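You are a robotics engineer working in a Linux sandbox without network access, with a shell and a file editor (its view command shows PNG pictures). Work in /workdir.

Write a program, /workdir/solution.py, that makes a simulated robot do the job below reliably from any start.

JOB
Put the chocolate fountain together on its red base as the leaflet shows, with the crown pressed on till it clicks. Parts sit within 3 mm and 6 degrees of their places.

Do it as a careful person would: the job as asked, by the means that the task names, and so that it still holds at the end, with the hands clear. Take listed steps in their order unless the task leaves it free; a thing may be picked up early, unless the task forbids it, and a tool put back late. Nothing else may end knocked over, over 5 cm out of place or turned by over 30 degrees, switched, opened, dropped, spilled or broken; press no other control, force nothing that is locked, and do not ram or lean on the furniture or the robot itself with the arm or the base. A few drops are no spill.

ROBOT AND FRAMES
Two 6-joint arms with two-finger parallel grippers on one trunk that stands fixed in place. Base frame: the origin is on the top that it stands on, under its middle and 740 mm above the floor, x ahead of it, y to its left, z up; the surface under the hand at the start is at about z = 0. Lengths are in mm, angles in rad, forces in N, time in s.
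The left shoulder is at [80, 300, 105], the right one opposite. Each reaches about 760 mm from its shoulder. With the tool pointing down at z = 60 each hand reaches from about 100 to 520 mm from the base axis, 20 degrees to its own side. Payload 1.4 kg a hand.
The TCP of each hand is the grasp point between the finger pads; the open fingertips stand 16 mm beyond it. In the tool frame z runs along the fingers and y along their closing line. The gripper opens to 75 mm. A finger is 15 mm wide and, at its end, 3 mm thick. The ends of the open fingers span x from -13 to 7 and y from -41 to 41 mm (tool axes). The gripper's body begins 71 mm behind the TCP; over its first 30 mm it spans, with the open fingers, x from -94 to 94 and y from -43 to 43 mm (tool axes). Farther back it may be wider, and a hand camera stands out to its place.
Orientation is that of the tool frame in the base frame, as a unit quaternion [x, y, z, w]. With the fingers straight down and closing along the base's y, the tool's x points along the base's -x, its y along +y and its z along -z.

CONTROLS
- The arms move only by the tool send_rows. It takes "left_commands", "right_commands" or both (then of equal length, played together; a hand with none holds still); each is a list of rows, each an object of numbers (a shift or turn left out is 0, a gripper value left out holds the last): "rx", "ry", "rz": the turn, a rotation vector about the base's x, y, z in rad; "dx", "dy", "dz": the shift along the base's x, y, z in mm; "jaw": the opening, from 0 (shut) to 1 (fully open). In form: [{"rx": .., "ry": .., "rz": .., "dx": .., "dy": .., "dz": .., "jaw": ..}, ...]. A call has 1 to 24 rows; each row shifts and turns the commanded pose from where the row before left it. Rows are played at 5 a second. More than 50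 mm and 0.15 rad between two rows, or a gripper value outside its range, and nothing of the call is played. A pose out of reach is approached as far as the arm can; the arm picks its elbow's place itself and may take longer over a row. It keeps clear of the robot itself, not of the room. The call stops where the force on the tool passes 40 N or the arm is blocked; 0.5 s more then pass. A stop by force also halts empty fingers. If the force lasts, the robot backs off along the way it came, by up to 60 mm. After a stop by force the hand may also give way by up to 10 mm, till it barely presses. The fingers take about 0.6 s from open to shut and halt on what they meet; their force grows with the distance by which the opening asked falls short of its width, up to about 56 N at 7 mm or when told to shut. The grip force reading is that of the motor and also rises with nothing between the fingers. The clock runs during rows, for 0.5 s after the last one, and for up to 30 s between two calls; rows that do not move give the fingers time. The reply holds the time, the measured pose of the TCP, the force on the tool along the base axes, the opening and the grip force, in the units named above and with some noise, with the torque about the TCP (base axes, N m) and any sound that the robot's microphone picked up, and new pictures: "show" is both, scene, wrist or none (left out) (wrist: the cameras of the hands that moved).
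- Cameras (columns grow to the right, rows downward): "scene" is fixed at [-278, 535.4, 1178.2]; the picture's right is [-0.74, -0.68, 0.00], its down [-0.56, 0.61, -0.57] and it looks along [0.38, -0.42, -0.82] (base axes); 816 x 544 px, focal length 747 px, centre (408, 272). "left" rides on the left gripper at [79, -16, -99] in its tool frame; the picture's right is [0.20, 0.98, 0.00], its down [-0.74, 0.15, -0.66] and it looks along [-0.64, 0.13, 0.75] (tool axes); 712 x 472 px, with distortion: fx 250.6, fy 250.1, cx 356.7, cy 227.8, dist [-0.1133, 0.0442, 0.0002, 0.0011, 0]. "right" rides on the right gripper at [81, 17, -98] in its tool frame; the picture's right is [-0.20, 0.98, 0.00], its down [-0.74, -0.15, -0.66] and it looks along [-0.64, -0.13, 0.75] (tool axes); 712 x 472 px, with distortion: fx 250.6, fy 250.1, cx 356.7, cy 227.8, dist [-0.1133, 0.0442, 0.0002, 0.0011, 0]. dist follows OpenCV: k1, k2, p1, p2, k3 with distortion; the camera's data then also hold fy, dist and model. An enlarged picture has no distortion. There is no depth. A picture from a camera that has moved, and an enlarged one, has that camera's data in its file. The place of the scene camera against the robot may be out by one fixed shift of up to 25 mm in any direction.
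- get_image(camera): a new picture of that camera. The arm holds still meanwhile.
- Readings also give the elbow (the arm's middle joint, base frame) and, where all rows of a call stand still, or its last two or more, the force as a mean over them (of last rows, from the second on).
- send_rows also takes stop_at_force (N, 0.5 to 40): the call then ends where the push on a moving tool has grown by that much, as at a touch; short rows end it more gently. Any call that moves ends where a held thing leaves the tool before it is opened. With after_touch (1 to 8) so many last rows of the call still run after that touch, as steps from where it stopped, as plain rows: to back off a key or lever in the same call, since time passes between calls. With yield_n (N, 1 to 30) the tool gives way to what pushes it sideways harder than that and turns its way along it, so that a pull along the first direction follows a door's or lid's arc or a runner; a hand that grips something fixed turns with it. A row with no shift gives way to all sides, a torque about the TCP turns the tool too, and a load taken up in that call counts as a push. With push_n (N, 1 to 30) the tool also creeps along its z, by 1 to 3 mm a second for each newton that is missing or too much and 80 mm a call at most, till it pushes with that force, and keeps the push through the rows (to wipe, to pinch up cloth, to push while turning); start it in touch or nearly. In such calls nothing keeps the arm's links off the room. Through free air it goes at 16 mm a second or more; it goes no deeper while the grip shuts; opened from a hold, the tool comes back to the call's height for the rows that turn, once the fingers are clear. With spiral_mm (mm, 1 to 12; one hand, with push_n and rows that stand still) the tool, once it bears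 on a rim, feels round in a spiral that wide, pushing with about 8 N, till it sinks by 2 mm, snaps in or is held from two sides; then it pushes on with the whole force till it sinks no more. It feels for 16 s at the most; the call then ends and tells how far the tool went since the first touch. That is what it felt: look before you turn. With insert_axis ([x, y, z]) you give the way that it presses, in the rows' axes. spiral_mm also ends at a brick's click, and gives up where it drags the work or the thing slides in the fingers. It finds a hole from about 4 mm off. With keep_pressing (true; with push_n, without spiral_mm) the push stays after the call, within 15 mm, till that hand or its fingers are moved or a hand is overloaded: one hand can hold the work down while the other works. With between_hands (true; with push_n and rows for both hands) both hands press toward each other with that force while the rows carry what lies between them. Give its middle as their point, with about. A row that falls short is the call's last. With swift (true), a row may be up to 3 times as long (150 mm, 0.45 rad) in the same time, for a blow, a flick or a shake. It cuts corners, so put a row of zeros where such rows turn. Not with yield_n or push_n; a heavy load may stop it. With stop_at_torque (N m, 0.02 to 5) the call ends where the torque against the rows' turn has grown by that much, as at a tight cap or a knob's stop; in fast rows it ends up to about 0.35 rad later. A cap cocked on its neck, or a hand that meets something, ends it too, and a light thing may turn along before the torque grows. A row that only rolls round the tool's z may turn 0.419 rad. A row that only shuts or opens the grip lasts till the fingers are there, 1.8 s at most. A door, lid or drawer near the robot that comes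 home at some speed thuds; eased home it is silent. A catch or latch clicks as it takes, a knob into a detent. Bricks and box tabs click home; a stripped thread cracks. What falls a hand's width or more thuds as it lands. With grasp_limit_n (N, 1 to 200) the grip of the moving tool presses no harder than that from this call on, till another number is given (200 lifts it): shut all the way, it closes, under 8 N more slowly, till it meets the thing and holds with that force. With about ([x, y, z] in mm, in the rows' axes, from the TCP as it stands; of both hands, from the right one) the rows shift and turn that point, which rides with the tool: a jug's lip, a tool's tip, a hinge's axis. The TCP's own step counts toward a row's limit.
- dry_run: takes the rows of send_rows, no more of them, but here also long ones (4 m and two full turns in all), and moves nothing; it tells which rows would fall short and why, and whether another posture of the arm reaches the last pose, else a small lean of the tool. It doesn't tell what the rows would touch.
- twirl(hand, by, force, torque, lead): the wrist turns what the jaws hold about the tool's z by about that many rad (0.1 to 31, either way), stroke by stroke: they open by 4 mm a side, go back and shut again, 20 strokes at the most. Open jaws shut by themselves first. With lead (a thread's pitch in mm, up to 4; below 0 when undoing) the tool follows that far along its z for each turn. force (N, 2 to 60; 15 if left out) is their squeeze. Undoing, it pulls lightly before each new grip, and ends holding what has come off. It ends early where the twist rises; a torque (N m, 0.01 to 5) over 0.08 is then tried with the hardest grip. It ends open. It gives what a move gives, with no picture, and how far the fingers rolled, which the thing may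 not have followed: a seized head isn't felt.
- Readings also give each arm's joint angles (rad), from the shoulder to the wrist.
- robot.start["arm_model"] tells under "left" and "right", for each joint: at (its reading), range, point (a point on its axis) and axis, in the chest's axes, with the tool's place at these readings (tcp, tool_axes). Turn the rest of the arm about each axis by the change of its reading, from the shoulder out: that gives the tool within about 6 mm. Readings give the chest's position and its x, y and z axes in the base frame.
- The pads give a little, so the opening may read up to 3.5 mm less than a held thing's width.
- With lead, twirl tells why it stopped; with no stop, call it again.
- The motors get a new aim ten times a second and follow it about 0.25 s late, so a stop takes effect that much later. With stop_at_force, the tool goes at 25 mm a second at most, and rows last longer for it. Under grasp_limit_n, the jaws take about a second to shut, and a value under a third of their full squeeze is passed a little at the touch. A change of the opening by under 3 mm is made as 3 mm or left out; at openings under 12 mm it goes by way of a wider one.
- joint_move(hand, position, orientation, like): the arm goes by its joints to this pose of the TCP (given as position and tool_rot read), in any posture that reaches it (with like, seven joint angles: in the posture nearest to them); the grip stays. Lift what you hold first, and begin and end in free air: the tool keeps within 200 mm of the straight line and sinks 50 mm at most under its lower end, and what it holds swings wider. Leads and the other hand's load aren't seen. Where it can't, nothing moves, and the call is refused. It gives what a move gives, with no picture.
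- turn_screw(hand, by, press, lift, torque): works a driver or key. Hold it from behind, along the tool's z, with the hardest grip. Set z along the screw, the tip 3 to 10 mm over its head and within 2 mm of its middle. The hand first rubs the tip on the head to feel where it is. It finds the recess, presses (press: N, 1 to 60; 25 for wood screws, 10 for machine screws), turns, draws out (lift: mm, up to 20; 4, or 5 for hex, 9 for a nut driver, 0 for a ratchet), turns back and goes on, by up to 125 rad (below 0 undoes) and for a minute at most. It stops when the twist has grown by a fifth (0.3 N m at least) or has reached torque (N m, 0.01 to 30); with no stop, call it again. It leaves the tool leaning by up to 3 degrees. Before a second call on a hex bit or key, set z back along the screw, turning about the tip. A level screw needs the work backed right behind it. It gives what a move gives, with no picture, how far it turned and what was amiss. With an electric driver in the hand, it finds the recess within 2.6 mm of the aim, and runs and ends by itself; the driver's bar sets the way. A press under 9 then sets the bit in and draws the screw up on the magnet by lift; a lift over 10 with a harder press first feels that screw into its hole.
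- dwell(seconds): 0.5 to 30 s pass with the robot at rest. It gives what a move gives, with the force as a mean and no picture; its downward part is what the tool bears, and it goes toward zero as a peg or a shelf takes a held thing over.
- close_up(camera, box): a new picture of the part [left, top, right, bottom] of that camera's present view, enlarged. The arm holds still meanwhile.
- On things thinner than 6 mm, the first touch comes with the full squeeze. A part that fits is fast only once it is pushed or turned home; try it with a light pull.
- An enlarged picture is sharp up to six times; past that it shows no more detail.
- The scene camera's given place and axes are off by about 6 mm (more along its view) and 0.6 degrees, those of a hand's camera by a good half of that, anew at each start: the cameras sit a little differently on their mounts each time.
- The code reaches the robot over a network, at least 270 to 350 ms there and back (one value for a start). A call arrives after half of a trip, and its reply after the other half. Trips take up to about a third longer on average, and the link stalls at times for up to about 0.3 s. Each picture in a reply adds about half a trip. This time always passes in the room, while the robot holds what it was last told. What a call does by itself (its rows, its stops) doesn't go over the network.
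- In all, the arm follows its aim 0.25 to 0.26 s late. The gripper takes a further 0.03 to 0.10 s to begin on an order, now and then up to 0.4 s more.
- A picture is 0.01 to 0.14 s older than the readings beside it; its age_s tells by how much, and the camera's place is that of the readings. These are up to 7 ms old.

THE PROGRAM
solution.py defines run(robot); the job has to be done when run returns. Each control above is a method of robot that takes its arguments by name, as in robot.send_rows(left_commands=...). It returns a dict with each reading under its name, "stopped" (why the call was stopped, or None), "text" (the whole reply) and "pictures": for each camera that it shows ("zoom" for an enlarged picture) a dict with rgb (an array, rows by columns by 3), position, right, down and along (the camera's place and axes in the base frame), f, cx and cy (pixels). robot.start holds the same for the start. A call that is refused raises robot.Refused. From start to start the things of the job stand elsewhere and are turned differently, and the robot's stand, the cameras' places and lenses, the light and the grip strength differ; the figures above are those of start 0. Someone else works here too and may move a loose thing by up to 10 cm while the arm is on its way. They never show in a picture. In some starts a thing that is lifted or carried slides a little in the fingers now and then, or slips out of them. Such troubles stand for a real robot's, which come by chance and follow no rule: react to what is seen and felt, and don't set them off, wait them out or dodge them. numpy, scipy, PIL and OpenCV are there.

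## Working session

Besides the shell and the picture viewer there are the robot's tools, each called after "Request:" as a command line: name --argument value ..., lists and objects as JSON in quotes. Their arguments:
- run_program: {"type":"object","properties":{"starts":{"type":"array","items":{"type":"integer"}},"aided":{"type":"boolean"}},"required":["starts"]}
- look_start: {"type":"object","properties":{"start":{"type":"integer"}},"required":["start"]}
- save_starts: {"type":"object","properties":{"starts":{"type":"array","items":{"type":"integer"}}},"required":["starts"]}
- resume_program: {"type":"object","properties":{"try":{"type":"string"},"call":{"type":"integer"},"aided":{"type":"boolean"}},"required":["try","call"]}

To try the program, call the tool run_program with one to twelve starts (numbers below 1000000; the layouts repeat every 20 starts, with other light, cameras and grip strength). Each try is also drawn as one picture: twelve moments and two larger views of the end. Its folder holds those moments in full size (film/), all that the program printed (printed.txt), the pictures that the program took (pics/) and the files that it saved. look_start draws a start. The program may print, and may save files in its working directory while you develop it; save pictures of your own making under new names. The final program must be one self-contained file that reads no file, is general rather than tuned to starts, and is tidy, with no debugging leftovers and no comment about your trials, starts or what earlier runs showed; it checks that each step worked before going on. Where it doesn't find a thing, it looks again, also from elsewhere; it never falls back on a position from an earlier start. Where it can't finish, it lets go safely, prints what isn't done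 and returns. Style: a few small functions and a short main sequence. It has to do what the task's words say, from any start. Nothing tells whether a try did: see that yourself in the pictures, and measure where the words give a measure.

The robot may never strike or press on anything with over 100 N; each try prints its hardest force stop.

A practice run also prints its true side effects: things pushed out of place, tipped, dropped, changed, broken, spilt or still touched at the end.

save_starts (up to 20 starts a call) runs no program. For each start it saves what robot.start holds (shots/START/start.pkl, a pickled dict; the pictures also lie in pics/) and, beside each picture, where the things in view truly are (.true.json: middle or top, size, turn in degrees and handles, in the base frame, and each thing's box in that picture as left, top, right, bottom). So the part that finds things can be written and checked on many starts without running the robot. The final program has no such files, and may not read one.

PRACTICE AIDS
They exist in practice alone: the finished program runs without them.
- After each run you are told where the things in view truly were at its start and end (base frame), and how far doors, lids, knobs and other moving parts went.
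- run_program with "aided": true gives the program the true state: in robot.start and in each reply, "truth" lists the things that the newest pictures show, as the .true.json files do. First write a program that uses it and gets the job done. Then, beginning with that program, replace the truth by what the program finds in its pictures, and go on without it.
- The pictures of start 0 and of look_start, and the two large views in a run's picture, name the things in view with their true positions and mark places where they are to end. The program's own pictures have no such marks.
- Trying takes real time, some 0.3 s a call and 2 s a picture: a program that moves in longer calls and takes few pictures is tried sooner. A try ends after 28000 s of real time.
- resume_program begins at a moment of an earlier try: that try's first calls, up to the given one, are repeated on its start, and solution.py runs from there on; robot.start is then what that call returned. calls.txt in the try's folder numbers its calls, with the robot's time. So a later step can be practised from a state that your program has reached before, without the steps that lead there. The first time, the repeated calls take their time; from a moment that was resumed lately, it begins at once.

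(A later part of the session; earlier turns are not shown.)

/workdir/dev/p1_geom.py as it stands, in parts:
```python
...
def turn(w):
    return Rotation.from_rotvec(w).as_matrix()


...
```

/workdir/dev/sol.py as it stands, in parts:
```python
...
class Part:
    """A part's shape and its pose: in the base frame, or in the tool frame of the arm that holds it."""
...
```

```bash
cd /workdir/dev; cat p5_plan.py harness.py; cat show.py
```

```text
# ---------------------------------------------------------------- planning

FINGERTIP = np.array([6.5, 0.0, 16.0])
HAND_BALLS = np.array([[-42, 0, -125, 42], [-42, 0, -165, 45], [88, 0, -108, 30], [55, 0, -110, 20], [20, 0, -110, 20]]
                      + [[x, y, -82, 23] for x in (-8, -42, -76) for y in (-42, 0, 42)], float)
FINGER_BALLS = np.array([[1, 2, 10, 8], [-5, 4, -8, 13], [-12, 8, -30, 19], [-42, 8, -42, 17], [-8, 13, -52, 17],
                         [-70, 13, -58, 15]], float)


def balls(arm, poses, q, opening):
    """The load, hand and arm as balls for each pose: centres, radii, and how many come before the arm's."""
    fingers = FINGER_BALLS + [0, opening / 2, 0, 0]
    load = [[*point, 3] for point in moved(arm.load.pose, arm.load.shape.skin())] if arm.load else np.zeros((0, 4))
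    hand = np.vstack([load, HAND_BALLS, fingers, fingers * [1, -1, 1, 1]])
    joints = arm.chain.forward(q)[1] + arm.shift
    links = [joints[:, k] + t * (joints[:, k + 1] - joints[:, k]) for k in (1, 2) for t in np.linspace(0.2, 1, 5)]
    centres = np.concatenate([moved(poses, hand[:, :3]), np.stack(links + [joints[:, 4]], 1)], 1)
    return centres, np.r_[hand[:, 3], [40] * 11], len(hand)


def from_drum(P, centre, radius, top):
    """Signed distance from an upright cylinder that reaches down to the table."""
    out, up = np.linalg.norm(P[..., :2] - centre[:2], axis=-1) - radius, P[..., 2] - top
    return np.where((out > 0) & (up > 0), np.hypot(out, up), np.maximum(out, up))


def clearance(world, arm, poses, opening, ignore=(), axes=3):
    """For each tool pose: the gap to everything else, and the room left to the joints' ends.

    With axes=2 the other arm is kept clear of at any height."""
    q, room = arm.postures(poses)
    P, radii, count = balls(arm, poses, q, opening)
    gaps = [from_drum(P, np.zeros(2), 45, 900), np.maximum(LEAFLET_FOOT + 0.35 * P[..., 2] - P[..., 0], P[..., 2] - 270),
            np.where(np.arange(len(radii)) < count, from_drum(P, arm.chain.foot, 55, 140), 99)]
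    for part in world.known():
        if not part.holder and part not in ignore:
            gaps += [from_drum(P, part.pose[:3, 3], r, part.pose[2, 3] + z) for r, z in part.shape.drums]
    other = world.other(arm)
    if other not in ignore:
        centres, sizes, _ = balls(other, other.hand[None], other.q[None] + other.offsets, other.opening)
        gaps.append([(cdist(some[:, :axes], centres[0, :, :axes]) - sizes - 10).min(1) for some in P])
    return (np.min(gaps, 0) - radii).min(1), room


def polar(arm, T):
    """A pose as its bearing from the arm's foot and the pose with that bearing taken out."""
    bearing = np.arctan2(*(T[:3, 3] - arm.chain.foot)[1::-1])
    return bearing, inv(frame(turn(bearing * UP), arm.chain.foot)) @ T


def swing(arm, bearing, local):
    return frame(turn(np.multiply.outer(bearing, UP)), arm.chain.foot) @ local


def routes(arm, A, B):
    """Ways from pose A to pose B, the plainest first: lift, draw in, swing round, reach out, lower."""
    (a, first), (b, last) = polar(arm, A), polar(arm, B)
    for reach, height in sorted(product((999, 300, 235), (0, 170, 230, 275, 310, 345)), key=lambda w: w[1] - w[0] / 5):
        lifted = [frame(T[:3, :3], [T[0, 3], 0, max(T[2, 3], height)]) for T in (first, last)]
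        drawn = [frame(T[:3, :3], [min(T[0, 3], reach), 0, T[2, 3]]) for T in lifted]
        keys = [(a, first), (a, lifted[0]), (a, drawn[0]), (b, drawn[1]), (b, lifted[1]), (b, last)]
        way = []
        for (p, P), (q, Q) in zip(keys, keys[1:]):
            count = int(np.ceil((np.linalg.norm(twist_between(P, Q) * np.repeat([1, 150], 3)) + 350 * abs(q - p)) / 22))
            way += [*swing(arm, np.linspace(p, q, count + 1)[1:], line(P, Q, count))] if count else []
        yield np.array(way or [B])


def travel(world, arm, goal, ignore=()):
    """Move the hand, with its load, to a pose by the plainest way that keeps clear."""
    ends = clearance(world, arm, np.array([arm.hand, goal]), arm.opening, ignore)
    best = -np.inf, None
    for way in routes(arm, arm.hand, goal):
        gap, room = clearance(world, arm, way, arm.opening, ignore)
        gone = np.linalg.norm(way[:, None, :3, 3] - [arm.hand[:3, 3], goal[:3, 3]], axis=2)
        needed = np.minimum(25, (ends[0] - 2 + 0.1 * gone).min(1))
        score = min((gap - needed).min(), 300 * (room.min() - min(0.02, ends[1].min() - 0.01)))
        best = max(best, (score, way), key=lambda pair: pair[0])
        if score >= 0:
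            break
    if best[0] < -18:
        raise Trouble(f"the {arm.side} arm has no clear way")
    arm.follow(best[1], pace=20 if arm.load else 30)


def outlook(arm, bearing, reach, height, dip):
    """A pose that faces away from the arm's foot; the bearing, in degrees, counts toward the other arm."""
    bearing = -bearing * DEG * np.sign(arm.chain.foot[1])
    return swing(arm, bearing, frame(hold(0.0, dip * DEG), [reach, 0, height]))


def park(world, arm):
    goal = outlook(arm, -35, 220, 290, 45)
    if np.linalg.norm((goal - arm.hand)[:3, 3]) > 30:
        travel(world, arm, goal)


def overlook(arm, point):
    """A pose high up, and well short of a point on the table, from which the hand's camera sees it."""
    bearing, local = polar(arm, frame(p=point))
    return swing(arm, bearing, frame(hold(0.0, 52 * DEG), [np.clip(local[0, 3] - 150, 190, 400), 0, 290]))


def side_view(world, arm, target, across):
    """A pose from which the hand's camera sees the target, as nearly as may be square to the direction across."""
    options = np.array(list(product((-1, 1), range(-45, 46, 15), (215, 255, 300, 350), range(-30, 31, 15), (36, 46))))
    side, askew, far, aside, dip = options.T
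    bearing = across + (90 * side + askew) * DEG
    R = hold(bearing + aside * DEG, dip * DEG)
    eyes = np.column_stack([target[0] - far * np.cos(bearing), target[1] - far * np.sin(bearing),
                            150 + 0.55 * target[2] + 0 * far])
    poses = frame(R, eyes - R @ arm.mount[:3, 3])
    gap, room = clearance(world, arm, poses, 75, axes=2)
    room = np.minimum(np.minimum(gap, 250 * room), 25)
    score = 3 * room - 0.4 * np.abs(askew) - 0.1 * far - 0.25 * np.abs(aside) - 0.3 * dip
    return poses[score.argmax()] if room[score.argmax()] > 12 else None


def gripping(job, foot, yaw, dip):
    """The tool pose that grips the job's part where that stands upright on the point foot."""
    R = hold(yaw, dip)
    ahead = np.stack([np.cos(yaw), np.sin(yaw), 0 * yaw], -1)
    return frame(R, foot + job.grip * UP + 2.5 * ahead - R @ FINGERTIP)


def backed(T, back, up):
    """A tool pose drawn back on the level and lifted."""
    return frame(T[..., :3, :3], T[..., :3, 3] + up * UP - back * np.cross(T[..., :3, 1], UP))


def best_yaw(world, arm, job, dip, foot, offsets, ignore):
    """The best direction from which to hold a part at a point, and how good it is, with the hand also backed off."""
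    bearing = np.arctan2(*(foot - arm.chain.foot)[1::-1])
    aside = np.arange(-50, 51, 10) * DEG
    poses = np.array([backed(gripping(job, foot, bearing + aside, dip), *offset) for offset in offsets])
    gap, room = clearance(world, arm, poses.reshape(-1, 4, 4), job.opening, [*ignore, world.other(arm)])
    score = np.minimum(np.minimum(gap, 200 * room), 25).reshape(len(offsets), -1).min(0) - 6 * np.abs(aside)
    return score.max(), bearing + aside[score.argmax()]


def choose_grasp(world, job):
    """The arm, the dip and the directions for taking and placing a part that leave the most room."""
    plans, carrier, stack = [], job.carrier.pose[:3, 3], world.stack()
    for arm, (rank, dip) in product(world.arms, enumerate(np.array(job.dips) * DEG)):
        take = best_yaw(world, arm, job, dip, job.part.pose[:3, 3], [(0, 0), job.standoff, (0, 60)], [job.part])
        give = best_yaw(world, arm, job, dip, carrier + job.seat * UP, [(0, 0), (60, 0), (0, job.hover - job.seat)], stack)
        span = sum(np.linalg.norm((p - arm.chain.foot)[:2]) for p in (carrier, job.part.pose[:3, 3]))
        plans.append((min(take[0], give[0]) - 3 * rank - span / 100, min(take[0], give[0]), arm, dip, take[1], give[1]))
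    _, room, *plan = max(plans, key=lambda plan: plan[0])
    if room < -4:
        raise Trouble(f"no room to take the {job.part.name}")
    return plan
"""dev wrapper: logs calls, fits and snapshots"""
import sys, pickle, time, traceback, os, copy
sys.path.insert(0,'/workdir/dev')
import numpy as np
import sol as S
np.set_printoptions(precision=1,suppress=True,linewidth=220)
LOG=open('log.txt','w'); REC=[]; CALLS=[]; ST=dict(call=0,pic=0,t=0.0)
def say(*a): print(f"[{ST['call']}]",*a,file=LOG,flush=True)
class Spy:
    def __init__(s,r): s._r=r; s.start=r.start; s.Refused=r.Refused
    def __getattr__(s,n):
        f=getattr(s._r,n)
        def g(**k):
            ST['call']+=1; r=f(**k); ST['pic']+=len(r.get('pictures') or {})
            CALLS.append((ST['call'],n,k,{a:b for a,b in r.items() if a!='pictures'}))
            if ST['call']==1: say(list(r))
            if r.get('stopped'): say('STOPPED',r['stopped'])
            for l in r.get('text','').split('\n'):
                if any(w in l.lower() for w in ('sound','click','thud','heard','slip','left the')): say('TEXT',l)
            return r
        return g
    def __getstate__(s): return {}
    def __setstate__(s,d): s.__dict__['_r']=None
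def desc(f): return 'None' if not f or not f.quality else f'q{f.quality:.2f} n{f.support:.0f} t{f.tint:.2f} s{f.surprise:.0f} sh{f.share:.2f}'
def wrap(o,n,before=None,after=None):
    f=getattr(o,n)
    def g(*a,**k):
        c=before(*a,**k) if before else None
        r=f(*a,**k)
        if after: after(r,c,*a,**k)
        return r
    setattr(o,n,g)
def sc(t): return np.asarray(t)*[1,1,1,57.3,57.3,57.3]
def b_fit(W,arm,view,part):
    T,_,cov=W.expect(arm,part); return dict(pic=ST['pic'],call=ST['call'],name=part.name if part else 'fingers',shape=part.shape if part else S.Fingers(arm.opening),T0=T,cov=cov,others=W.blockers(arm,part),cam=arm.camera,held=bool(part and part.holder),side=arm.side,q=arm.q,mount=arm.mount)
def a_fit(f,c,W,arm,view,part):
    c['fit']=f; REC.append(c)
    if f and f.quality:
        d=S.twist_between(c['T0'],f.pose); R=arm.camera[:3,:3]; h=S.unit(R[:,2]*[1,1,0]); B=np.array([h,np.cross(S.UP,h),S.UP])@R
        say(f"    fit p{ST['pic']} {arm.side[0]} {c['name']}{'*' if c['held'] else ''} {desc(f)} {'ok' if f.good() else 'BAD'} d",sc(np.r_[B@d[:3],B@d[3:]]),'sd',np.sqrt(np.diag(B@c['cov'][:3,:3]@B.T)),'at',(arm.camera@f.pose)[:3,3])
wrap(S.World,'fit',b_fit,a_fit)
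TR=dict(t=None)
def truth_of(part):
    t=None
    for c in CALLS[::-1][:1]: t=c[3].get('truth')
    if not t: return ''
    key=[k for k in ('base','basin','auger','large','middle','small','sleeve','crown','tower') if k in part.name][0]
    c=[x for x in t if key in x['name'] and 'tray' not in x['name']]
    if not c: return ''
    x=min(c,key=lambda x:np.linalg.norm(np.array(x['centre'])-part.place[:3,3]))
    return f"{key} {x['centre']} z{x['foot_top_z'][0]:.0f} t{x['tilt']}"
def rel(F):
    T=S.inv(F.job.carrier.pose)@F.job.part.place; p=S.inv(F.job.carrier.pose)@F.arm.hand@np.append(F.point,1)
    B=(S.turn(-F.yaw*S.UP)@F.job.carrier.pose[:3,:3])[:2,:2]; H=S.turn(-F.yaw*S.UP)
    l=S.twist_between(F.arm.aim,F.arm.reading)
    return f"h {T[2,3]:.1f} off {B@p[:2]} tilt {B@T[:2,2]*57.3} lag {H@l[:3]} F {H@F.arm.force}"
wrap(S.Fitting,'lower',None,lambda r,c,F,*a:say('  lowered',a,r,rel(F)))
wrap(S.Fitting,'align',None,lambda r,c,F,*a:say('  aligned',a,F.bias if F.bias.any() else '',rel(F)))
wrap(S.Fitting,'look',lambda F:rel(F).split(' lag')[0],lambda r,c,F:say('  look',c,'->',rel(F).split(' lag')[0],truth_of(F.job.part),truth_of(F.job.carrier)))
wrap(S.Fitting,'step',None,lambda r,c,F,*a:say('     step',rel(F)))
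wrap(S.Fitting,'press',None,lambda r,c,F,*a:say('  PRESS',r,rel(F)))
def a_side(r,c,W,arm,target,across):
    if r is None: say('  NO side view'); return
    e=(r@arm.mount)[:3,3]; d=target-e; say('  side view',arm.side,e,'far %.0f angle %.0f'%(np.hypot(*d[:2]),(np.arctan2(d[1],d[0])-across)*57.3))
wrap(S,'side_view',None,a_side)
wrap(S.Arm,'jaws',None,lambda r,c,arm,*a,**k: say('  jaws',arm.side,a,'->',arm.opening,CALLS[-1][3].get(arm.side+'_grip_force')))
wrap(S,'choose_grasp',None,lambda r,c,W,job: say('plan',job.part.name,r[0].side,np.array(r[1:])*57.3,job.part.pose[:3,3]))
wrap(S,'travel',None,lambda r,c,W,arm,goal,*a: say('  travelled',arm.side,goal[:3,3],'miss',(arm.hand-goal)[:3,3]))
def a_letgo(r,c,W,job,F):
    T=S.inv(job.carrier.pose)@job.part.pose; say('LETGO',job.part.name,r,'rel',T[:3,3],'tilt',T[:2,2]*57.3,'world',job.part.pose[:3,3],job.part.pose[:2,2]*57.3)
wrap(S,'let_go',None,a_letgo)
wrap(S,'take',None,lambda r,c,W,job,arm,*a: say('TAKE',job.part.name,r,arm.opening, '' if not arm.load else (job.part.pose[:3,3],job.part.place[:2,2]*57.3)))
def snap(tag,*objs):
    pickle.dump((ST['call'],objs),open(f'snap_{tag}.pkl','wb')); say('SNAP',tag)
def b_assemble(W,job): snap(W.parts.index(job.part),W,ST['jobs'])
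wrap(S,'assemble',b_assemble)
def a_leaflet(r,c): ST['jobs']=r[1]
wrap(S,'leaflet',None,a_leaflet)
SHAPES={n:getattr(S,n) for n in 'BASE BASIN AUGER TOWER SLEEVE CROWN LARGE MIDDLE SMALL'.split()}
def restore(path,robot):
    call,objs=pickle.load(open(path,'rb')); W=objs[0]; W.robot=robot
    for a in W.arms: a.robot=robot
    base,jobs=S.leaflet()
    for p,n in zip(W.parts,[base]+[j.part for j in jobs]): p.shape=n.shape
    jobs=[j._replace(part=W.parts[k+1],carrier=W.parts[0] if j.carrier is base else W.parts[3]) for k,j in enumerate(jobs)]
    ST['jobs']=jobs; ST['call']=call
    return W,jobs,objs[2:]
def go(robot,main=None):
    t=time.time(); c=time.process_time()
    try: (main or S.run)(Spy(robot))
    except Exception as e:
        say(traceback.format_exc()); print('FAILED',repr(e)[:200])
    finally:
        pickle.dump((REC,CALLS),open('rec.pkl','wb')); print('real',round(time.time()-t),'cpu',round(time.process_time()-c),'pics',ST['pic'])
from tools import *
import sol as S, cam0
def recs(run): return pickle.load(open(f'{run}/rec.pkl','rb'))
def picfiles(run):
    f=sorted((f[:-4] for f in glob.glob(f'{run}/pics/*.png') if '/000_' not in f),key=lambda f:int(f.split('/')[-1].split('_')[0]))
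    n=sum(c[1] in ('get_image','close_up') for c in recs(run)[1]); return f[len(f)-n:]
def show(run,pics,out='/workdir/pics/dbg.png',cols=3,scale=0.85,only=None):
    R,_=recs(run); files=picfiles(run); ims=[]; off=max([r['pic'] for r in R]+[0])-len(files) if False else 0
    for p in pics:
        v=S.View(cam0.load(files[p-1])); im=np.ascontiguousarray(v.rgb[:,:,::-1]).copy()
        for r in R:
            if r['pic']==p and (not only or only in r['name']):
                f=r['fit']; ok=f and f.quality
                overlay(S,v,[(r['shape'],f.pose if ok else r['T0'],r['others'])],1,(255,255,0) if ok and f.good() else (0,0,255),im)
        cv2.putText(im,str(p),(5,460),0,0.8,(0,255,255),2); ims.append(im)
    mont(ims,out,cols,scale)
if __name__=='__main__':
    a=sys.argv; show(glob.glob('/workdir/runs/'+a[1]+'*')[0],[int(x) for x in a[2].split(',')],cols=int(a[3]) if len(a)>3 else 3,scale=float(a[4]) if len(a)>4 else 0.8)
```

```bash
cd /workdir/dev; cat p2_view.py
```

```text
# ---------------------------------------------------------------- pictures

class View:
    """One picture, with the camera's lens and what is measured in it."""

    def __init__(self, picture):
        self.rgb = picture["rgb"]
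        self.image = cv2.GaussianBlur(22 * np.sqrt(self.rgb.astype(np.float32) + 12), (0, 0), 0.8)
        self.focal = np.array([picture["f"], picture.get("fy", picture["f"])])
        self.centre = np.array([picture["cx"], picture["cy"]])
        self.distortion = picture.get("dist", np.zeros(5))
        self.size = np.array(self.rgb.shape[1::-1])
        axes = np.column_stack([picture["right"], picture["down"], picture["along"]])
        self.given = frame(Rotation.from_matrix(axes).as_matrix(), picture["position"])
        self.maps = {}

    def project(self, P):
        k1, k2, p1, p2, _ = self.distortion
        depth = np.maximum(P[..., 2], 1.0)
        a, b = P[..., 0] / depth, P[..., 1] / depth
        r2 = np.minimum(a * a + b * b, 4)
        gain = 1 + r2 * (k1 + k2 * r2) + 2 * (p1 * b + p2 * a)
        return np.stack([a * gain + p2 * r2, b * gain + p1 * r2], -1) * self.focal + self.centre

    def trace(self, P, D):
        """Pixels of outline points given in the camera's frame, and the normals there."""
        uv = self.project(P)
        along = unit(self.project(P + 0.05 * D) - uv)
        return uv, along[..., ::-1] * [-1, 1]

    def inside(self, uv):
        return ((uv > 3) & (uv < self.size - 4)).all(-1)

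    def box(self, P):
        """A box in the picture's proportions round points given in the camera's frame."""
        uv = np.clip(self.project(P), 0, self.size)
        low, high = uv.min(0) - 9, uv.max(0) + 9
        half = self.size / 2 * np.clip(((high - low) / self.size).max(), 1 / 5, 1)
        middle = np.clip((low + high) / 2, half, self.size - half)
        return [int(round(x)) for x in (*(middle - half), *(middle + half))]

    def pixels(self, uv):
        ij = np.clip(np.round(uv), 0, self.size - 1).astype(int)
        return ij[..., 1], ij[..., 0]

    def sample(self, uv):
        return cv2.remap(self.image, uv.astype(np.float32), None, cv2.INTER_LINEAR, borderMode=cv2.BORDER_REPLICATE)

    def colour(self, name):
        if name not in self.maps:
            r, g, b = np.moveaxis(cv2.GaussianBlur(self.rgb.astype(np.float32), (0, 0), 1.2) + 4, 2, 0)
            self.maps["red"] = np.clip(2 * (r / (g + b) - 0.95), 0, 1)
            self.maps["pale"] = np.clip(2 - np.abs(np.log(r / g)) / 0.11, 0, 1) * np.clip(g / 30 - 1, 0, 1)
            self.maps["dark"] = np.clip(2 - g / 70, 0, 1)
        return self.maps[name]

    def edge_map(self, slack):
        """For 8 directions: how much of an edge lies within slack pixels, beyond what clutter would give."""
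        if slack not in self.maps:
            gx, gy = (cv2.Sobel(self.image, -1, *d, scale=1 / 8) for d in ((1, 0), (0, 1)))
            xx, yy, xy = (gx * gx).sum(2), (gy * gy).sum(2), (gx * gy).sum(2)
            slope, angle = np.sqrt(xx + yy), np.arctan2(2 * xy, xx - yy)
            ridge = np.clip(2 * slope / (cv2.blur(slope, (7, 7)) + 1) - 1.6, 0, 1) * slope / (slope + 4)
            disc = cv2.getStructuringElement(cv2.MORPH_ELLIPSE, (2 * slack + 1,) * 2)
            layers = []
            for k in range(8):
                layer = cv2.dilate(ridge * np.clip(2 * np.cos(angle - k * np.pi / 4) - 0.8, 0, 1), disc)
                layer = cv2.GaussianBlur(layer, (0, 0), 0.5 + slack / 2)
                layers.append(layer - 0.7 * cv2.blur(layer, (12 * slack + 19,) * 2))
            self.maps[slack] = np.stack(layers, -1)
        return self.maps[slack]

    def tint(self, shape, T, P, size=0.7):
        """Share of the shape's own colour along its outline drawn at another size, for one pose or many."""
        uv = self.project(moved(T, size * P[::3] + (1 - size) * shape.middle))
        return (self.colour(shape.colour)[self.pixels(uv)] * self.inside(uv)).mean(-1)

    def likeness(self, shape, T, outline, slack):
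        """Rough score of an outline at many poses."""
        P, D, W = outline
        uv, n = self.trace(moved(T, P), spun(T, D))
        direction = np.round(np.arctan2(n[..., 1], n[..., 0]) * 8 / np.pi).astype(int) % 8
        edges = self.edge_map(slack)[(*self.pixels(uv), direction)] * self.inside(uv)
        return edges @ W / W.sum() + 0.3 * np.minimum(self.tint(shape, T, P), 0.6)

    def nearest_edges(self, uv, n, reach):
        """Offset along n of the best colour step near each pixel, and how clear that step is."""
        s = 0.5 * np.arange(-int(2 * reach) - 3, int(2 * reach) + 4)
        across, along = uv[:, None] + s[:, None] * n[:, None], n[:, None, ::-1] * [1, -1]
        left, mid, right = (self.sample(across + k * along) for k in (-2, 0, 2))
        mean = (left + mid + right) / 3
        step = np.linalg.norm(mean[:, 2:] - mean[:, :-2], axis=2)
        askew = np.linalg.norm(right - left, axis=2)[:, 2:-2] / 4
        low, top, high, s = step[:, :-2], step[:, 1:-1], step[:, 2:], s[2:-2]
        clear = top ** 2 / (top ** 2 + 12 + 8 * askew ** 2) * ((top >= low) & (top > high))
        best = np.arange(len(uv)), (clear * top ** 0.25 * np.exp(-(s / reach) ** 2)).argmax(1)
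        shift = 0.25 * (high - low)[best] / np.maximum((2 * top - low - high)[best], 1e-6)
        return s[best[1]] + shift.clip(-0.5, 0.5), clear[best]


def visible_outline(view, shape, T, others, spacing=5):
    """Outline of a shape at pose T in the camera's frame, without what is hidden; also the share that shows."""
    eye = inv(T)[:3, 3]
    P, D, W = shape.outline(eye, spacing * np.linalg.norm(eye - shape.middle) / view.focal[0])
    shows = ~shape.hides(eye, P)
    whole, seen = W[shows].sum(), moved(T, P)
    shows &= view.inside(view.project(seen)) & (seen[:, 2] > 20)
    for solid, place in others:
        back = inv(place)
        shows[shows] = ~solid.hides(back[:3, 3], moved(back, seen[shows]))
    return (P[shows], D[shows], W[shows]), W[shows].sum() / max(whole, 1)


def thinned(outline, count):
    keep = np.unique(np.linspace(0, len(outline[0]) - 1, count).astype(int))
    return tuple(a[keep] for a in outline)


def pixel_rates(view, T, outline):
    """Pixels and normals of an outline, and how far it moves along them for each component of a twist."""
    P = moved(T, outline[0])
    uv, n = view.trace(P, spun(T, outline[1]))
    G = np.stack([((view.project(P + 0.05 * e) - uv) * n).sum(1) / 0.05 for e in np.eye(3)], 1)
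    return uv, n, np.hstack([G, np.cross(P - T[:3, 3], G)])


def rough_guesses(view, shape, T, cov, outline):
    """A few likely twists of the pose T, from random trials drawn ever closer round the best ones."""
    outline = thinned(outline, 110)
    rates = pixel_rates(view, T, outline)[2]
    motion, prior = rates.T @ rates / len(rates), np.linalg.inv(cov)
    blur = 2 * np.sqrt(np.trace(motion @ cov))
    guesses, random = np.zeros((1, 6)), np.random.default_rng(0)
    while blur > 0.8:
        count = 2500 if blur > 16 else 600
        root = np.linalg.cholesky(np.linalg.inv(0.7 * prior + motion / blur ** 2))
        trials = np.resize(guesses, (count, 6)) + random.normal(size=(count, 6)) @ root.T
        trials[:len(guesses)] = guesses
        score = view.likeness(shape, nudged(T, trials), outline, 4 if blur > 8 else 2 if blur > 2.5 else 1)
        score -= 0.002 * ((trials @ prior) * trials).sum(1)
        guesses, blur = trials[np.argsort(-score)[:12]], min(blur * 0.55, 15) if blur < 60 else blur * 0.4
    distinct = [guesses[0]]
    for guess in [*guesses[1:], np.zeros(6)]:
        if min(np.abs(rates @ (guess - other)).mean() for other in distinct) > 1.0:
            distinct.append(guess)
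    return distinct[:3]


class Fit:
    """A shape's pose in the camera's frame, drawn onto the picture's edges from a first guess."""

    def __init__(self, view, shape, T, cov, others, twist):
        prior, self.quality, self.merit = np.linalg.inv(cov), 0.0, -1.0
        scale = view.focal[0] / np.linalg.norm(moved(T, shape.middle[None]))
        grain = np.hypot(0.6, 0.15 * scale)
        for k, reach in enumerate(grain * np.array([6, 5, 4, 3, 3, 2.5, 2.5])):
            self.pose = nudged(T, twist)
            if k in (0, 3):
                outline, self.share = visible_outline(view, shape, self.pose, others, 4)
            if len(outline[0]) < 10:
                return
            uv, n, rates = pixel_rates(view, self.pose, outline)
            offset, clear = view.nearest_edges(uv, n, reach)
            weight = outline[2] * clear / (1 + (offset / (0.45 * reach)) ** 2) ** 2
            trust = weight * min(1, 50 / outline[2].sum()) / (0.8 * grain) ** 2
            self.information = rates.T @ (rates * trust[:, None])
            twist = twist + np.linalg.solve(self.information + prior, rates.T @ (trust * offset) - prior @ twist)
        self.pose, self.support = nudged(T, twist), weight.sum()
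        self.tint = view.tint(shape, self.pose, outline[0])
        self.quality = self.support / outline[2].sum()
        self.surprise = twist @ prior @ twist
        self.merit = self.quality + 0.3 * min(self.tint, 0.4) - 0.004 * self.surprise
        self.likeness = self.quality + 0.5 * min(self.tint - shape.tint, 0)

    def good(self):
        return self.quality > 0.3 and self.support > 8 and self.surprise < 40


def best_fit(view, shape, T, cov, others):
    """The best fit near pose T, or None if the shape is not in view there."""
    outline, _ = visible_outline(view, shape, T, others)
    if outline[2].sum() < 12:
        return None
    fits = [Fit(view, shape, T, cov, others, twist) for twist in rough_guesses(view, shape, T, cov, outline)]
    return max(fits, key=lambda fit: fit.merit)


def likely_places(view, camera, shape, height, count=4):
    """Poses in the work area at which the shape, upright at that height, best matches the picture."""
    eye, back = camera[:3, 3], inv(camera)
    poses, scores = [np.zeros((0, 4, 4))], [[]]
    for far in np.arange(max(70, shape.radius + 20), 520, 4.0):
        a = np.arange(-np.pi, np.pi, 3.5 / far)
        places = np.column_stack([eye[0] - far * np.cos(a), eye[1] - far * np.sin(a), height + 0 * a])
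        middle = moved(back, places + shape.middle)
        ok = view.inside(view.project(middle)) & (middle[:, 2] > 40) & in_work_area(places)
        for yaw in shape.turns if ok.any() else []:
            local = np.array([far * np.cos(yaw), -far * np.sin(yaw), eye[2] - height])
            P, D, W = shape.outline(local, 4 * np.linalg.norm(local) / view.focal[0])
            shows = ~shape.hides(local, P)
            poses.append(frame(turn((a[ok, None] + yaw) * UP), places[ok]))
            scores.append(view.likeness(shape, back @ poses[-1], thinned((P[shows], D[shows], W[shows]), 70), 2))
    poses, best = np.concatenate(poses)[np.argsort(-np.concatenate(scores))], []
    while len(poses) and len(best) < count:
        best.append(poses[0])
        poses = poses[np.linalg.norm(poses[:, :3, 3] - poses[0, :3, 3], axis=1) > 30]
    return best


def in_work_area(P):
    return ((P[..., :2] > WORK_AREA[0]) & (P[..., :2] < WORK_AREA[1])).all(-1)
```

View /workdir/pics/dbg.png

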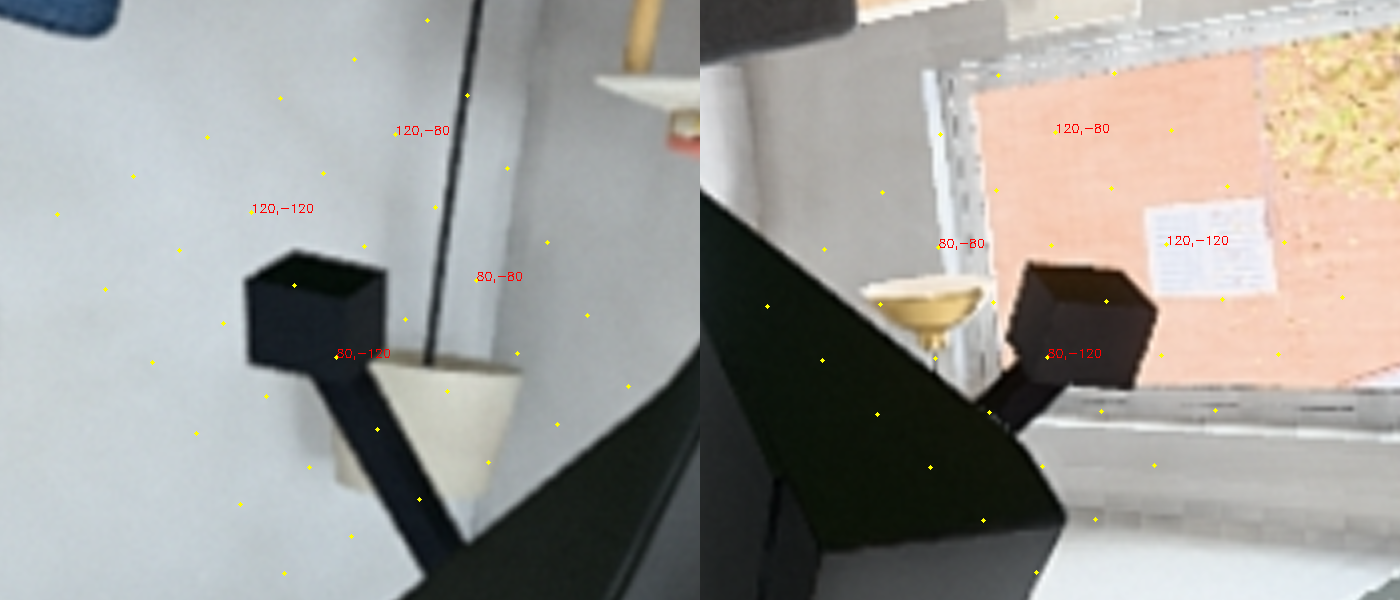

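```bash
cd /workdir/dev; mkdir -p old; cp p*.py old/; cat > p6_job.py <<'E'


# ---------------------------------------------------------------- the job

# grip: height of the fingertips above the part's foot. standoff: (back, up) from where the hand comes in.
# hover, seat: heights of the foot on the carrier before lowering and at home.
# gates: where each narrow fit begins, as the foot's height on the carrier and the entering edge's on the part.
Job = namedtuple("Job", "part carrier grip width opening dips standoff hover gates seat")
FROM_ABOVE, FROM_BEHIND = (20, 75), (75, 10)
# Offsets (forward, aside) from the axis at which an entry is tried in turn.
ENTRIES = [(-0.2, 0), (-0.2, 0), (-1, 0), (0.5, 0), (-0.3, 0.7), (-0.3, -0.7), (-1.6, 0), (0, 0),
           (-1, 0.9), (-1, -0.9), (1.1, 0), (0.4, 0.8), (0.4, -0.8), (-0.5, 0)]
# Bearing, reach, height and dip from which a hand looks over the table.
OUTLOOKS = [(0, 185, 220, 69), (45, 185, 220, 69), (45, 220, 265, 56), (0, 220, 265, 56), (-35, 185, 220, 69),
            (-35, 220, 265, 56), (22, 250, 245, 66), (70, 200, 245, 62), (-60, 200, 245, 62), (20, 300, 280, 56)]


def leaflet():
    """The base, and the steps of the leaflet in their order."""
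    base, tower = Part("base", BASE, floor=0.0), Part("tower", TOWER)
    return base, [
        Job(Part("basin", BASIN), base, 6, 33.4, 62, (42, 39), FROM_ABOVE, 125, [(90, 0)], 70),
        Job(Part("auger", AUGER), base, 78, 23, 52, (36, 31), FROM_BEHIND, 128, [(108, 0)], 90),
        Job(tower, base, 80, 32, 62, (29, 25, 20), FROM_BEHIND, 270, [(190, 65), (89.5, 0)], 74),
        Job(Part("large tier", LARGE), tower, 27, 41, 70, (33,), FROM_ABOVE, 208, [(172, 18)], 47),
        Job(Part("first sleeve", SLEEVE), tower, 19, 41, 66, (37,), FROM_ABOVE, 208, [(190, 0)], 81),
        Job(Part("middle tier", MIDDLE), tower, 26, 41, 70, (37, 34), FROM_ABOVE, 208, [(172, 18)], 93),
        Job(Part("second sleeve", SLEEVE), tower, 16, 41, 66, (41, 38), FROM_ABOVE, 208, [(190, 0)], 127),
        Job(Part("small tier", SMALL), tower, 26, 41, 70, (37, 34), FROM_ABOVE, 208, [(172, 18)], 139),
        Job(Part("crown", CROWN), tower, 21, 54, 75, (52, 47, 42, 37), FROM_ABOVE, 208, [(190, 0)], 173)]
E
grep -n "tower" /workdir/runs/011_start8/log.txt | grep -v " fit " | head -30 | cut -c1-200; grep -n "SNAP 3" -A400 /workdir/runs/011_start8/log.txt | grep -E "step|lowered|aligned" | head -60 | cut -c1-170
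```

```text
417:[194] plan tower right [29.  47.1 59.8] [379.7 -58.4   5.1]
437:[205] TAKE tower True 30.4 (array([78. ,  0.5, 53.8]), array([0.3, 0.3]))
```

```bash
cd /workdir/dev; grep -n "SNAP 3" -A400 /workdir/runs/012_start8/log.txt | head -1; grep -E "step|lowered|aligned|TAKE|LETGO|look" /workdir/runs/012_start8/log.txt | head -70 | cut -c1-150
```

```text
1:[194] SNAP 3
[205] TAKE tower True 30.6 (array([78.8,  0.5, 53.5]), array([0.3, 0.3]))
[221]   look h 267.6 off [-0.2 -0.1] tilt [0.1 0.4] -> h 267.0 off [-1. -1.] tilt [0.4 0.4] tower [289.0, 99.0, 362.0] z266 t0 base [291.0, 99.0, 54.0
[227]   aligned (270, 1.0)  h 268.9 off [ 0.5 -0.2] tilt [-0.1  0. ] lag [ 0.8  1.4 -4.4] F [ 2.1  0.9 -0.4]
[228]      step h 254.1 off [-3.4 -1.2] tilt [1.  0.1] lag [-2.3  0.4 -7.1] F [ 2.9 -0.2  3.5]
[229]      step h 243.0 off [-1.5 -1.1] tilt [1. 0.] lag [-2.  -0.2 -6.1] F [4.  0.6 3.2]
[230]      step h 230.6 off [-1.6  0.2] tilt [0.7 0. ] lag [-2.9  0.6 -6.6] F [3.8 0.9 2.9]
[231]      step h 218.5 off [-0.5  0.1] tilt [0.6 0. ] lag [-2.5  0.6 -6.6] F [2.9 1.  3.5]
[232]      step h 206.6 off [-0.4  0.5] tilt [0.5 0. ] lag [-2.4  1.  -6.5] F [3.9 0.1 2.3]
[233]      step h 194.5 off [-0.2  0. ] tilt [0.2 0.1] lag [-2.4  0.7 -6.6] F [ 4.4 -0.1  2.5]
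[234]      step h 186.0 off [0.3 0.2] tilt [0.2 0.1] lag [-2.   0.9 -6.5] F [ 4.8 -0.5  2.4]
[234]   lowered (186, 12, 0.3) True h 186.0 off [0.3 0.2] tilt [0.2 0.1] lag [-2.   0.9 -6.5] F [ 4.8 -0.5  2.4]
[236]   look h 186.0 off [0.3 0.2] tilt [0.2 0.1] -> h 186.0 off [-1.1  1.4] tilt [0.1 0.1] tower [287.0, 99.0, 281.0] z186 t0 base [291.0, 99.0, 54.0
[238]   look h 186.0 off [-1.1  1.4] tilt [0.1 0.1] -> h 185.9 off [-1.2  1.3] tilt [0.1 0.1] tower [287.0, 99.0, 281.0] z186 t0 base [291.0, 99.0, 54
[242]   aligned (184, 0.6) [-0.5 -0.9  0. ] h 183.6 off [-1.1 -0.1] tilt [-0.3  0.1] lag [-2.4  0.8 -7.2] F [3.6 0.2 2.2]
[243]      step h 181.9 off [-1.  -0.3] tilt [-0.3  0.1] lag [-2.2  0.6 -7. ] F [3.8 0.8 1.9]
[244]      step h 180.4 off [-1.2 -0.1] tilt [-0.3  0.1] lag [-2.5  0.7 -6.5] F [4.3 0.6 2.7]
[245]      step h 180.1 off [-1.3 -0.2] tilt [-0.3  0.1] lag [-2.6  0.6 -5.5] F [2.6 0.7 2.4]
[245]   lowered (179.5, 2, 0.2) True h 180.1 off [-1.3 -0.2] tilt [-0.3  0.1] lag [-2.6  0.6 -5.5] F [2.6 0.7 2.4]
[246]      step h 177.9 off [-1.3 -0.2] tilt [-0.1  0.1] lag [-2.6  0.6 -6.4] F [ 2.7 -0.1  2.2]
[247]      step h 177.7 off [-1.2 -0.5] tilt [-0.1 -0.1] lag [-2.6  0.2 -5.3] F [2.1 0.1 0.9]
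[248]      step h 176.3 off [-1.4 -0.2] tilt [ 0.  -0.1] lag [-2.9  0.2 -5.4] F [2.8 0.5 2. ]
[249]      step h 175.5 off [-1.4 -0.5] tilt [ 0.  -0.1] lag [-3.  -0.2 -4.9] F [3.3 0.3 1.9]
[249]   lowered (175, 1.3, 0.2, 5) True h 175.5 off [-1.4 -0.5] tilt [ 0.  -0.1] lag [-3.  -0.2 -4.9] F [3.3 0.3 1.9]
[250]      step h 172.4 off [-0.4 -0. ] tilt [ 0.1 -0.1] lag [-2.5  0.1 -5.5] F [ 2.6 -0.2  1.7]
[251]      step h 169.6 off [-0.3  0.7] tilt [ 0.1 -0.1] lag [-2.3  0.7 -5.9] F [ 2.6 -0.   2.2]
[251]   lowered (170, 2.5, 0.3, 7) True h 169.6 off [-0.3  0.7] tilt [ 0.1 -0.1] lag [-2.3  0.7 -5.9] F [ 2.6 -0.   2.2]
[253]   look h 169.6 off [-0.3  0.7] tilt [ 0.1 -0.1] -> h 170.1 off [-1.4  2.6] tilt [ 0.  -0.3] tower [287.0, 99.0, 265.0] z170 t0 base [291.0, 99.0
[254]      step h 157.4 off [-0.   1.6] tilt [ 0.2 -0.3] lag [-2.6  1.6 -6.1] F [3.8 0.1 2.2]
[255]      step h 145.6 off [-0.1  0.6] tilt [ 0.1 -0.2] lag [-2.7  1.4 -5.9] F [4.2 0.3 1.3]
[256]      step h 133.1 off [-0.1  1.1] tilt [ 0.1 -0.2] lag [-2.7  2.  -6.5] F [4.  0.3 1.5]
[257]      step h 123.0 off [0.9 0.2] tilt [-0.  -0.2] lag [-1.9  1.4 -4.6] F [ 3.4  0.1 -0.3]
[258]      step h 109.4 off [-0.2 -0.8] tilt [ 0.1 -0. ] lag [-2.4  0.7 -6.1] F [ 3.5 -1.   0. ]
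[259]      step h 98.8 off [-0.2 -0.2] tilt [-0. -0.] lag [-2.7  1.  -4.7] F [1.1 0.1 1.5]
[260]      step h 97.9 off [0.4 0.1] tilt [-0.2 -0.1] lag [-2.4  1.2 -3.4] F [1.1 0.4 1. ]
[261]      step h 95.8 off [0.2 0.1] tilt [-0.2 -0.1] lag [-2.6  1.2 -4.1] F [ 1.   0.2 -0.3]
[261]   lowered (96.5, 12, 0.3) True h 95.8 off [0.2 0.1] tilt [-0.2 -0.1] lag [-2.6  1.2 -4.1] F [ 1.   0.2 -0.3]
[263]   look h 95.8 off [0.2 0.1] tilt [-0.2 -0.1] -> h 96.2 off [-1.1  2.1] tilt [-0.2 -0. ] tower [288.0, 99.0, 191.0] z96 t0 base [291.0, 99.0, 54.
[266]   look h 95.9 off [ 0.1 -0.2] tilt [-0.3  0. ] -> h 95.9 off [-1.   1.2] tilt [-0.2 -0.1] tower [288.0, 99.0, 191.0] z96 t0 base [291.0, 99.0, 5
[268]   look h 95.9 off [-1.   1.2] tilt [-0.2 -0.1] -> h 96.0 off [-1.   1.5] tilt [-0.2 -0.1] tower [289.0, 99.0, 191.0] z96 t0 base [291.0, 99.0, 5
[271]   aligned (94.5, 0.6) [-0.5 -0.9  0. ] h 94.1 off [-0.7 -0.4] tilt [-0.2 -0. ] lag [-1.7  0.4 -5.1] F [3.  0.  0.2]
[272]      step h 91.9 off [-0.9 -0. ] tilt [-0.2 -0. ] lag [-2.1  0.5 -5.3] F [ 3.8 -0.4  0.6]
[273]      step h 90.5 off [-0.9 -0.3] tilt [-0.2 -0.1] lag [-2.1  0.2 -4.8] F [ 2.5 -0.6  0.1]
[273]   lowered (90.0, 2, 0.2) True h 90.5 off [-0.9 -0.3] tilt [-0.2 -0.1] lag [-2.1  0.2 -4.8] F [ 2.5 -0.6  0.1]
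[274]      step h 90.0 off [-0.8 -0.6] tilt [-0.2 -0. ] lag [-2.2 -0.1 -4. ] F [1.4 0.5 0.2]
[275]      step h 88.8 off [-0.5 -0.3] tilt [-0.4 -0. ] lag [-2.1 -0.  -3.9] F [ 1.9 -0.7  2. ]
[276]      step h 88.0 off [ 0. -0.] tilt [-0.5 -0.1] lag [-1.8 -0.1 -3.5] F [0.8 0.6 1.4]
[277]      step h 88.3 off [-0.1  0.5] tilt [-0.4 -0. ] lag [-1.6  0.5 -2. ] F [-2.   0.5 -0.8]
[278]      step h 87.5 off [0.2 0. ] tilt [-0.6 -0.1] lag [-1.3  0.2 -1.5] F [ 1.4 -0.8  2.2]
[279]      step h 86.4 off [0.5 0.5] tilt [-0.6 -0.1] lag [-0.7  0.5 -1.3] F [0.  0.6 1.9]
[280]      step h 85.4 off [-0.   0.6] tilt [-0.5 -0.1] lag [-0.5  0.8 -1. ] F [2.2 0.5 0.8]
[280]   lowered (85.5, 1.3, 0.2, 5) True h 85.4 off [-0.   0.6] tilt [-0.5 -0.1] lag [-0.5  0.8 -1. ] F [2.2 0.5 0.8]
[281]      step h 83.5 off [-0.  1.] tilt [-0.3 -0. ] lag [-0.4  1.5 -0.4] F [-3.8 -0.2 -2.3]
[282]      step h 82.0 off [-0.2  0.3] tilt [-0.1 -0. ] lag [-0.2  1.2  0.6] F [-0.   0.2  1.2]
[283]      step h 80.7 off [-0.2 -0.5] tilt [-0.1 -0. ] lag [-0.2  0.5  0.8] F [-0.3 -0.6  1.4]
[283]   lowered (80.5, 2.5, 0.3, 7) True h 80.7 off [-0.2 -0.5] tilt [-0.1 -0. ] lag [-0.2  0.5  0.8] F [-0.3 -0.6  1.4]
[285]   look h 80.7 off [-0.2 -0.5] tilt [-0.1 -0. ] -> h 81.0 off [-1.   0.3] tilt [-0.1 -0.1] tower [290.0, 98.0, 176.0] z81 t0 base [291.0, 99.0, 5
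[286]      step h 78.8 off [ 0.4 -0.3] tilt [-0.1 -0.1] lag [-0.4  0.7  0. ] F [ 0.3 -0.4  0.6]
[286]   lowered (80, 10, 0.6) True h 78.8 off [ 0.4 -0.3] tilt [-0.1 -0.1] lag [-0.4  0.7  0. ] F [ 0.3 -0.4  0.6]
[287]      step h 75.7 off [0.2 0. ] tilt [-0.2 -0.1] lag [-0.7  1.1 -0.1] F [1.  0.6 1. ]
[288]      step h 74.0 off [0.8 0.3] tilt [-0.3 -0.1] lag [-0.5  1.3  1.1] F [ 1.5 -0.2  2.6]
[289]      step h 73.6 off [1.9 0.9] tilt [-0.6 -0. ] lag [0.1 2.  2.6] F [-0.8  0.7  5.3]
[290]      step h 73.4 off [1.8 0.4] tilt [-0.4 -0. ] lag [0.8 1.8 4. ] F [-2.8  0.1  5. ]
[290]   lowered (72, 3, 0.6, 6) False h 73.4 off [1.8 0.4] tilt [-0.4 -0. ] lag [0.8 1.8 4. ] F [-2.8  0.1  5. ]
[294] LETGO tower True rel [ 0.6 -0.4 74.4] tilt [ 0.1 -0.1] world [294.6 104.6  74.7] [-0.1 -0. ]
[307] TAKE large tier True 39.8 (array([30.3,  0.2, 28.6]), array([-0.3, -0.3]))
[319]   look h 208.2 off [ 0.6 -1.2] tilt [0.8 0.2] -> h 208.4 off [0.  0.1] tilt [0.9 0.2] large [291.0, 101.0, 300.0] z282 t1 tower [291.0, 100.0, 1
[319]   aligned (208, 1.0)  h 208.4 off [0.  0.1] tilt [0.9 0.2] lag [-3.6  0.7 -3.8] F [-0.1  0.4  0.3]
[320]      step h 194.1 off [ 1.3 -1. ] tilt [0.9 0.2] lag [-2.4 -0.4 -6. ] F [4.6 0.6 3.7]
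[321]      step h 182.4 off [1.4 0.2] tilt [0.7 0.2] lag [-1.6  0.3 -5.7] F [5.1 0.  2.5]
[322]      step h 178.4 off [ 0.7 -0.3] tilt [0.3 0.1] lag [-1.7 -0.1 -6.3] F [3.4 0.3 2.9]
```

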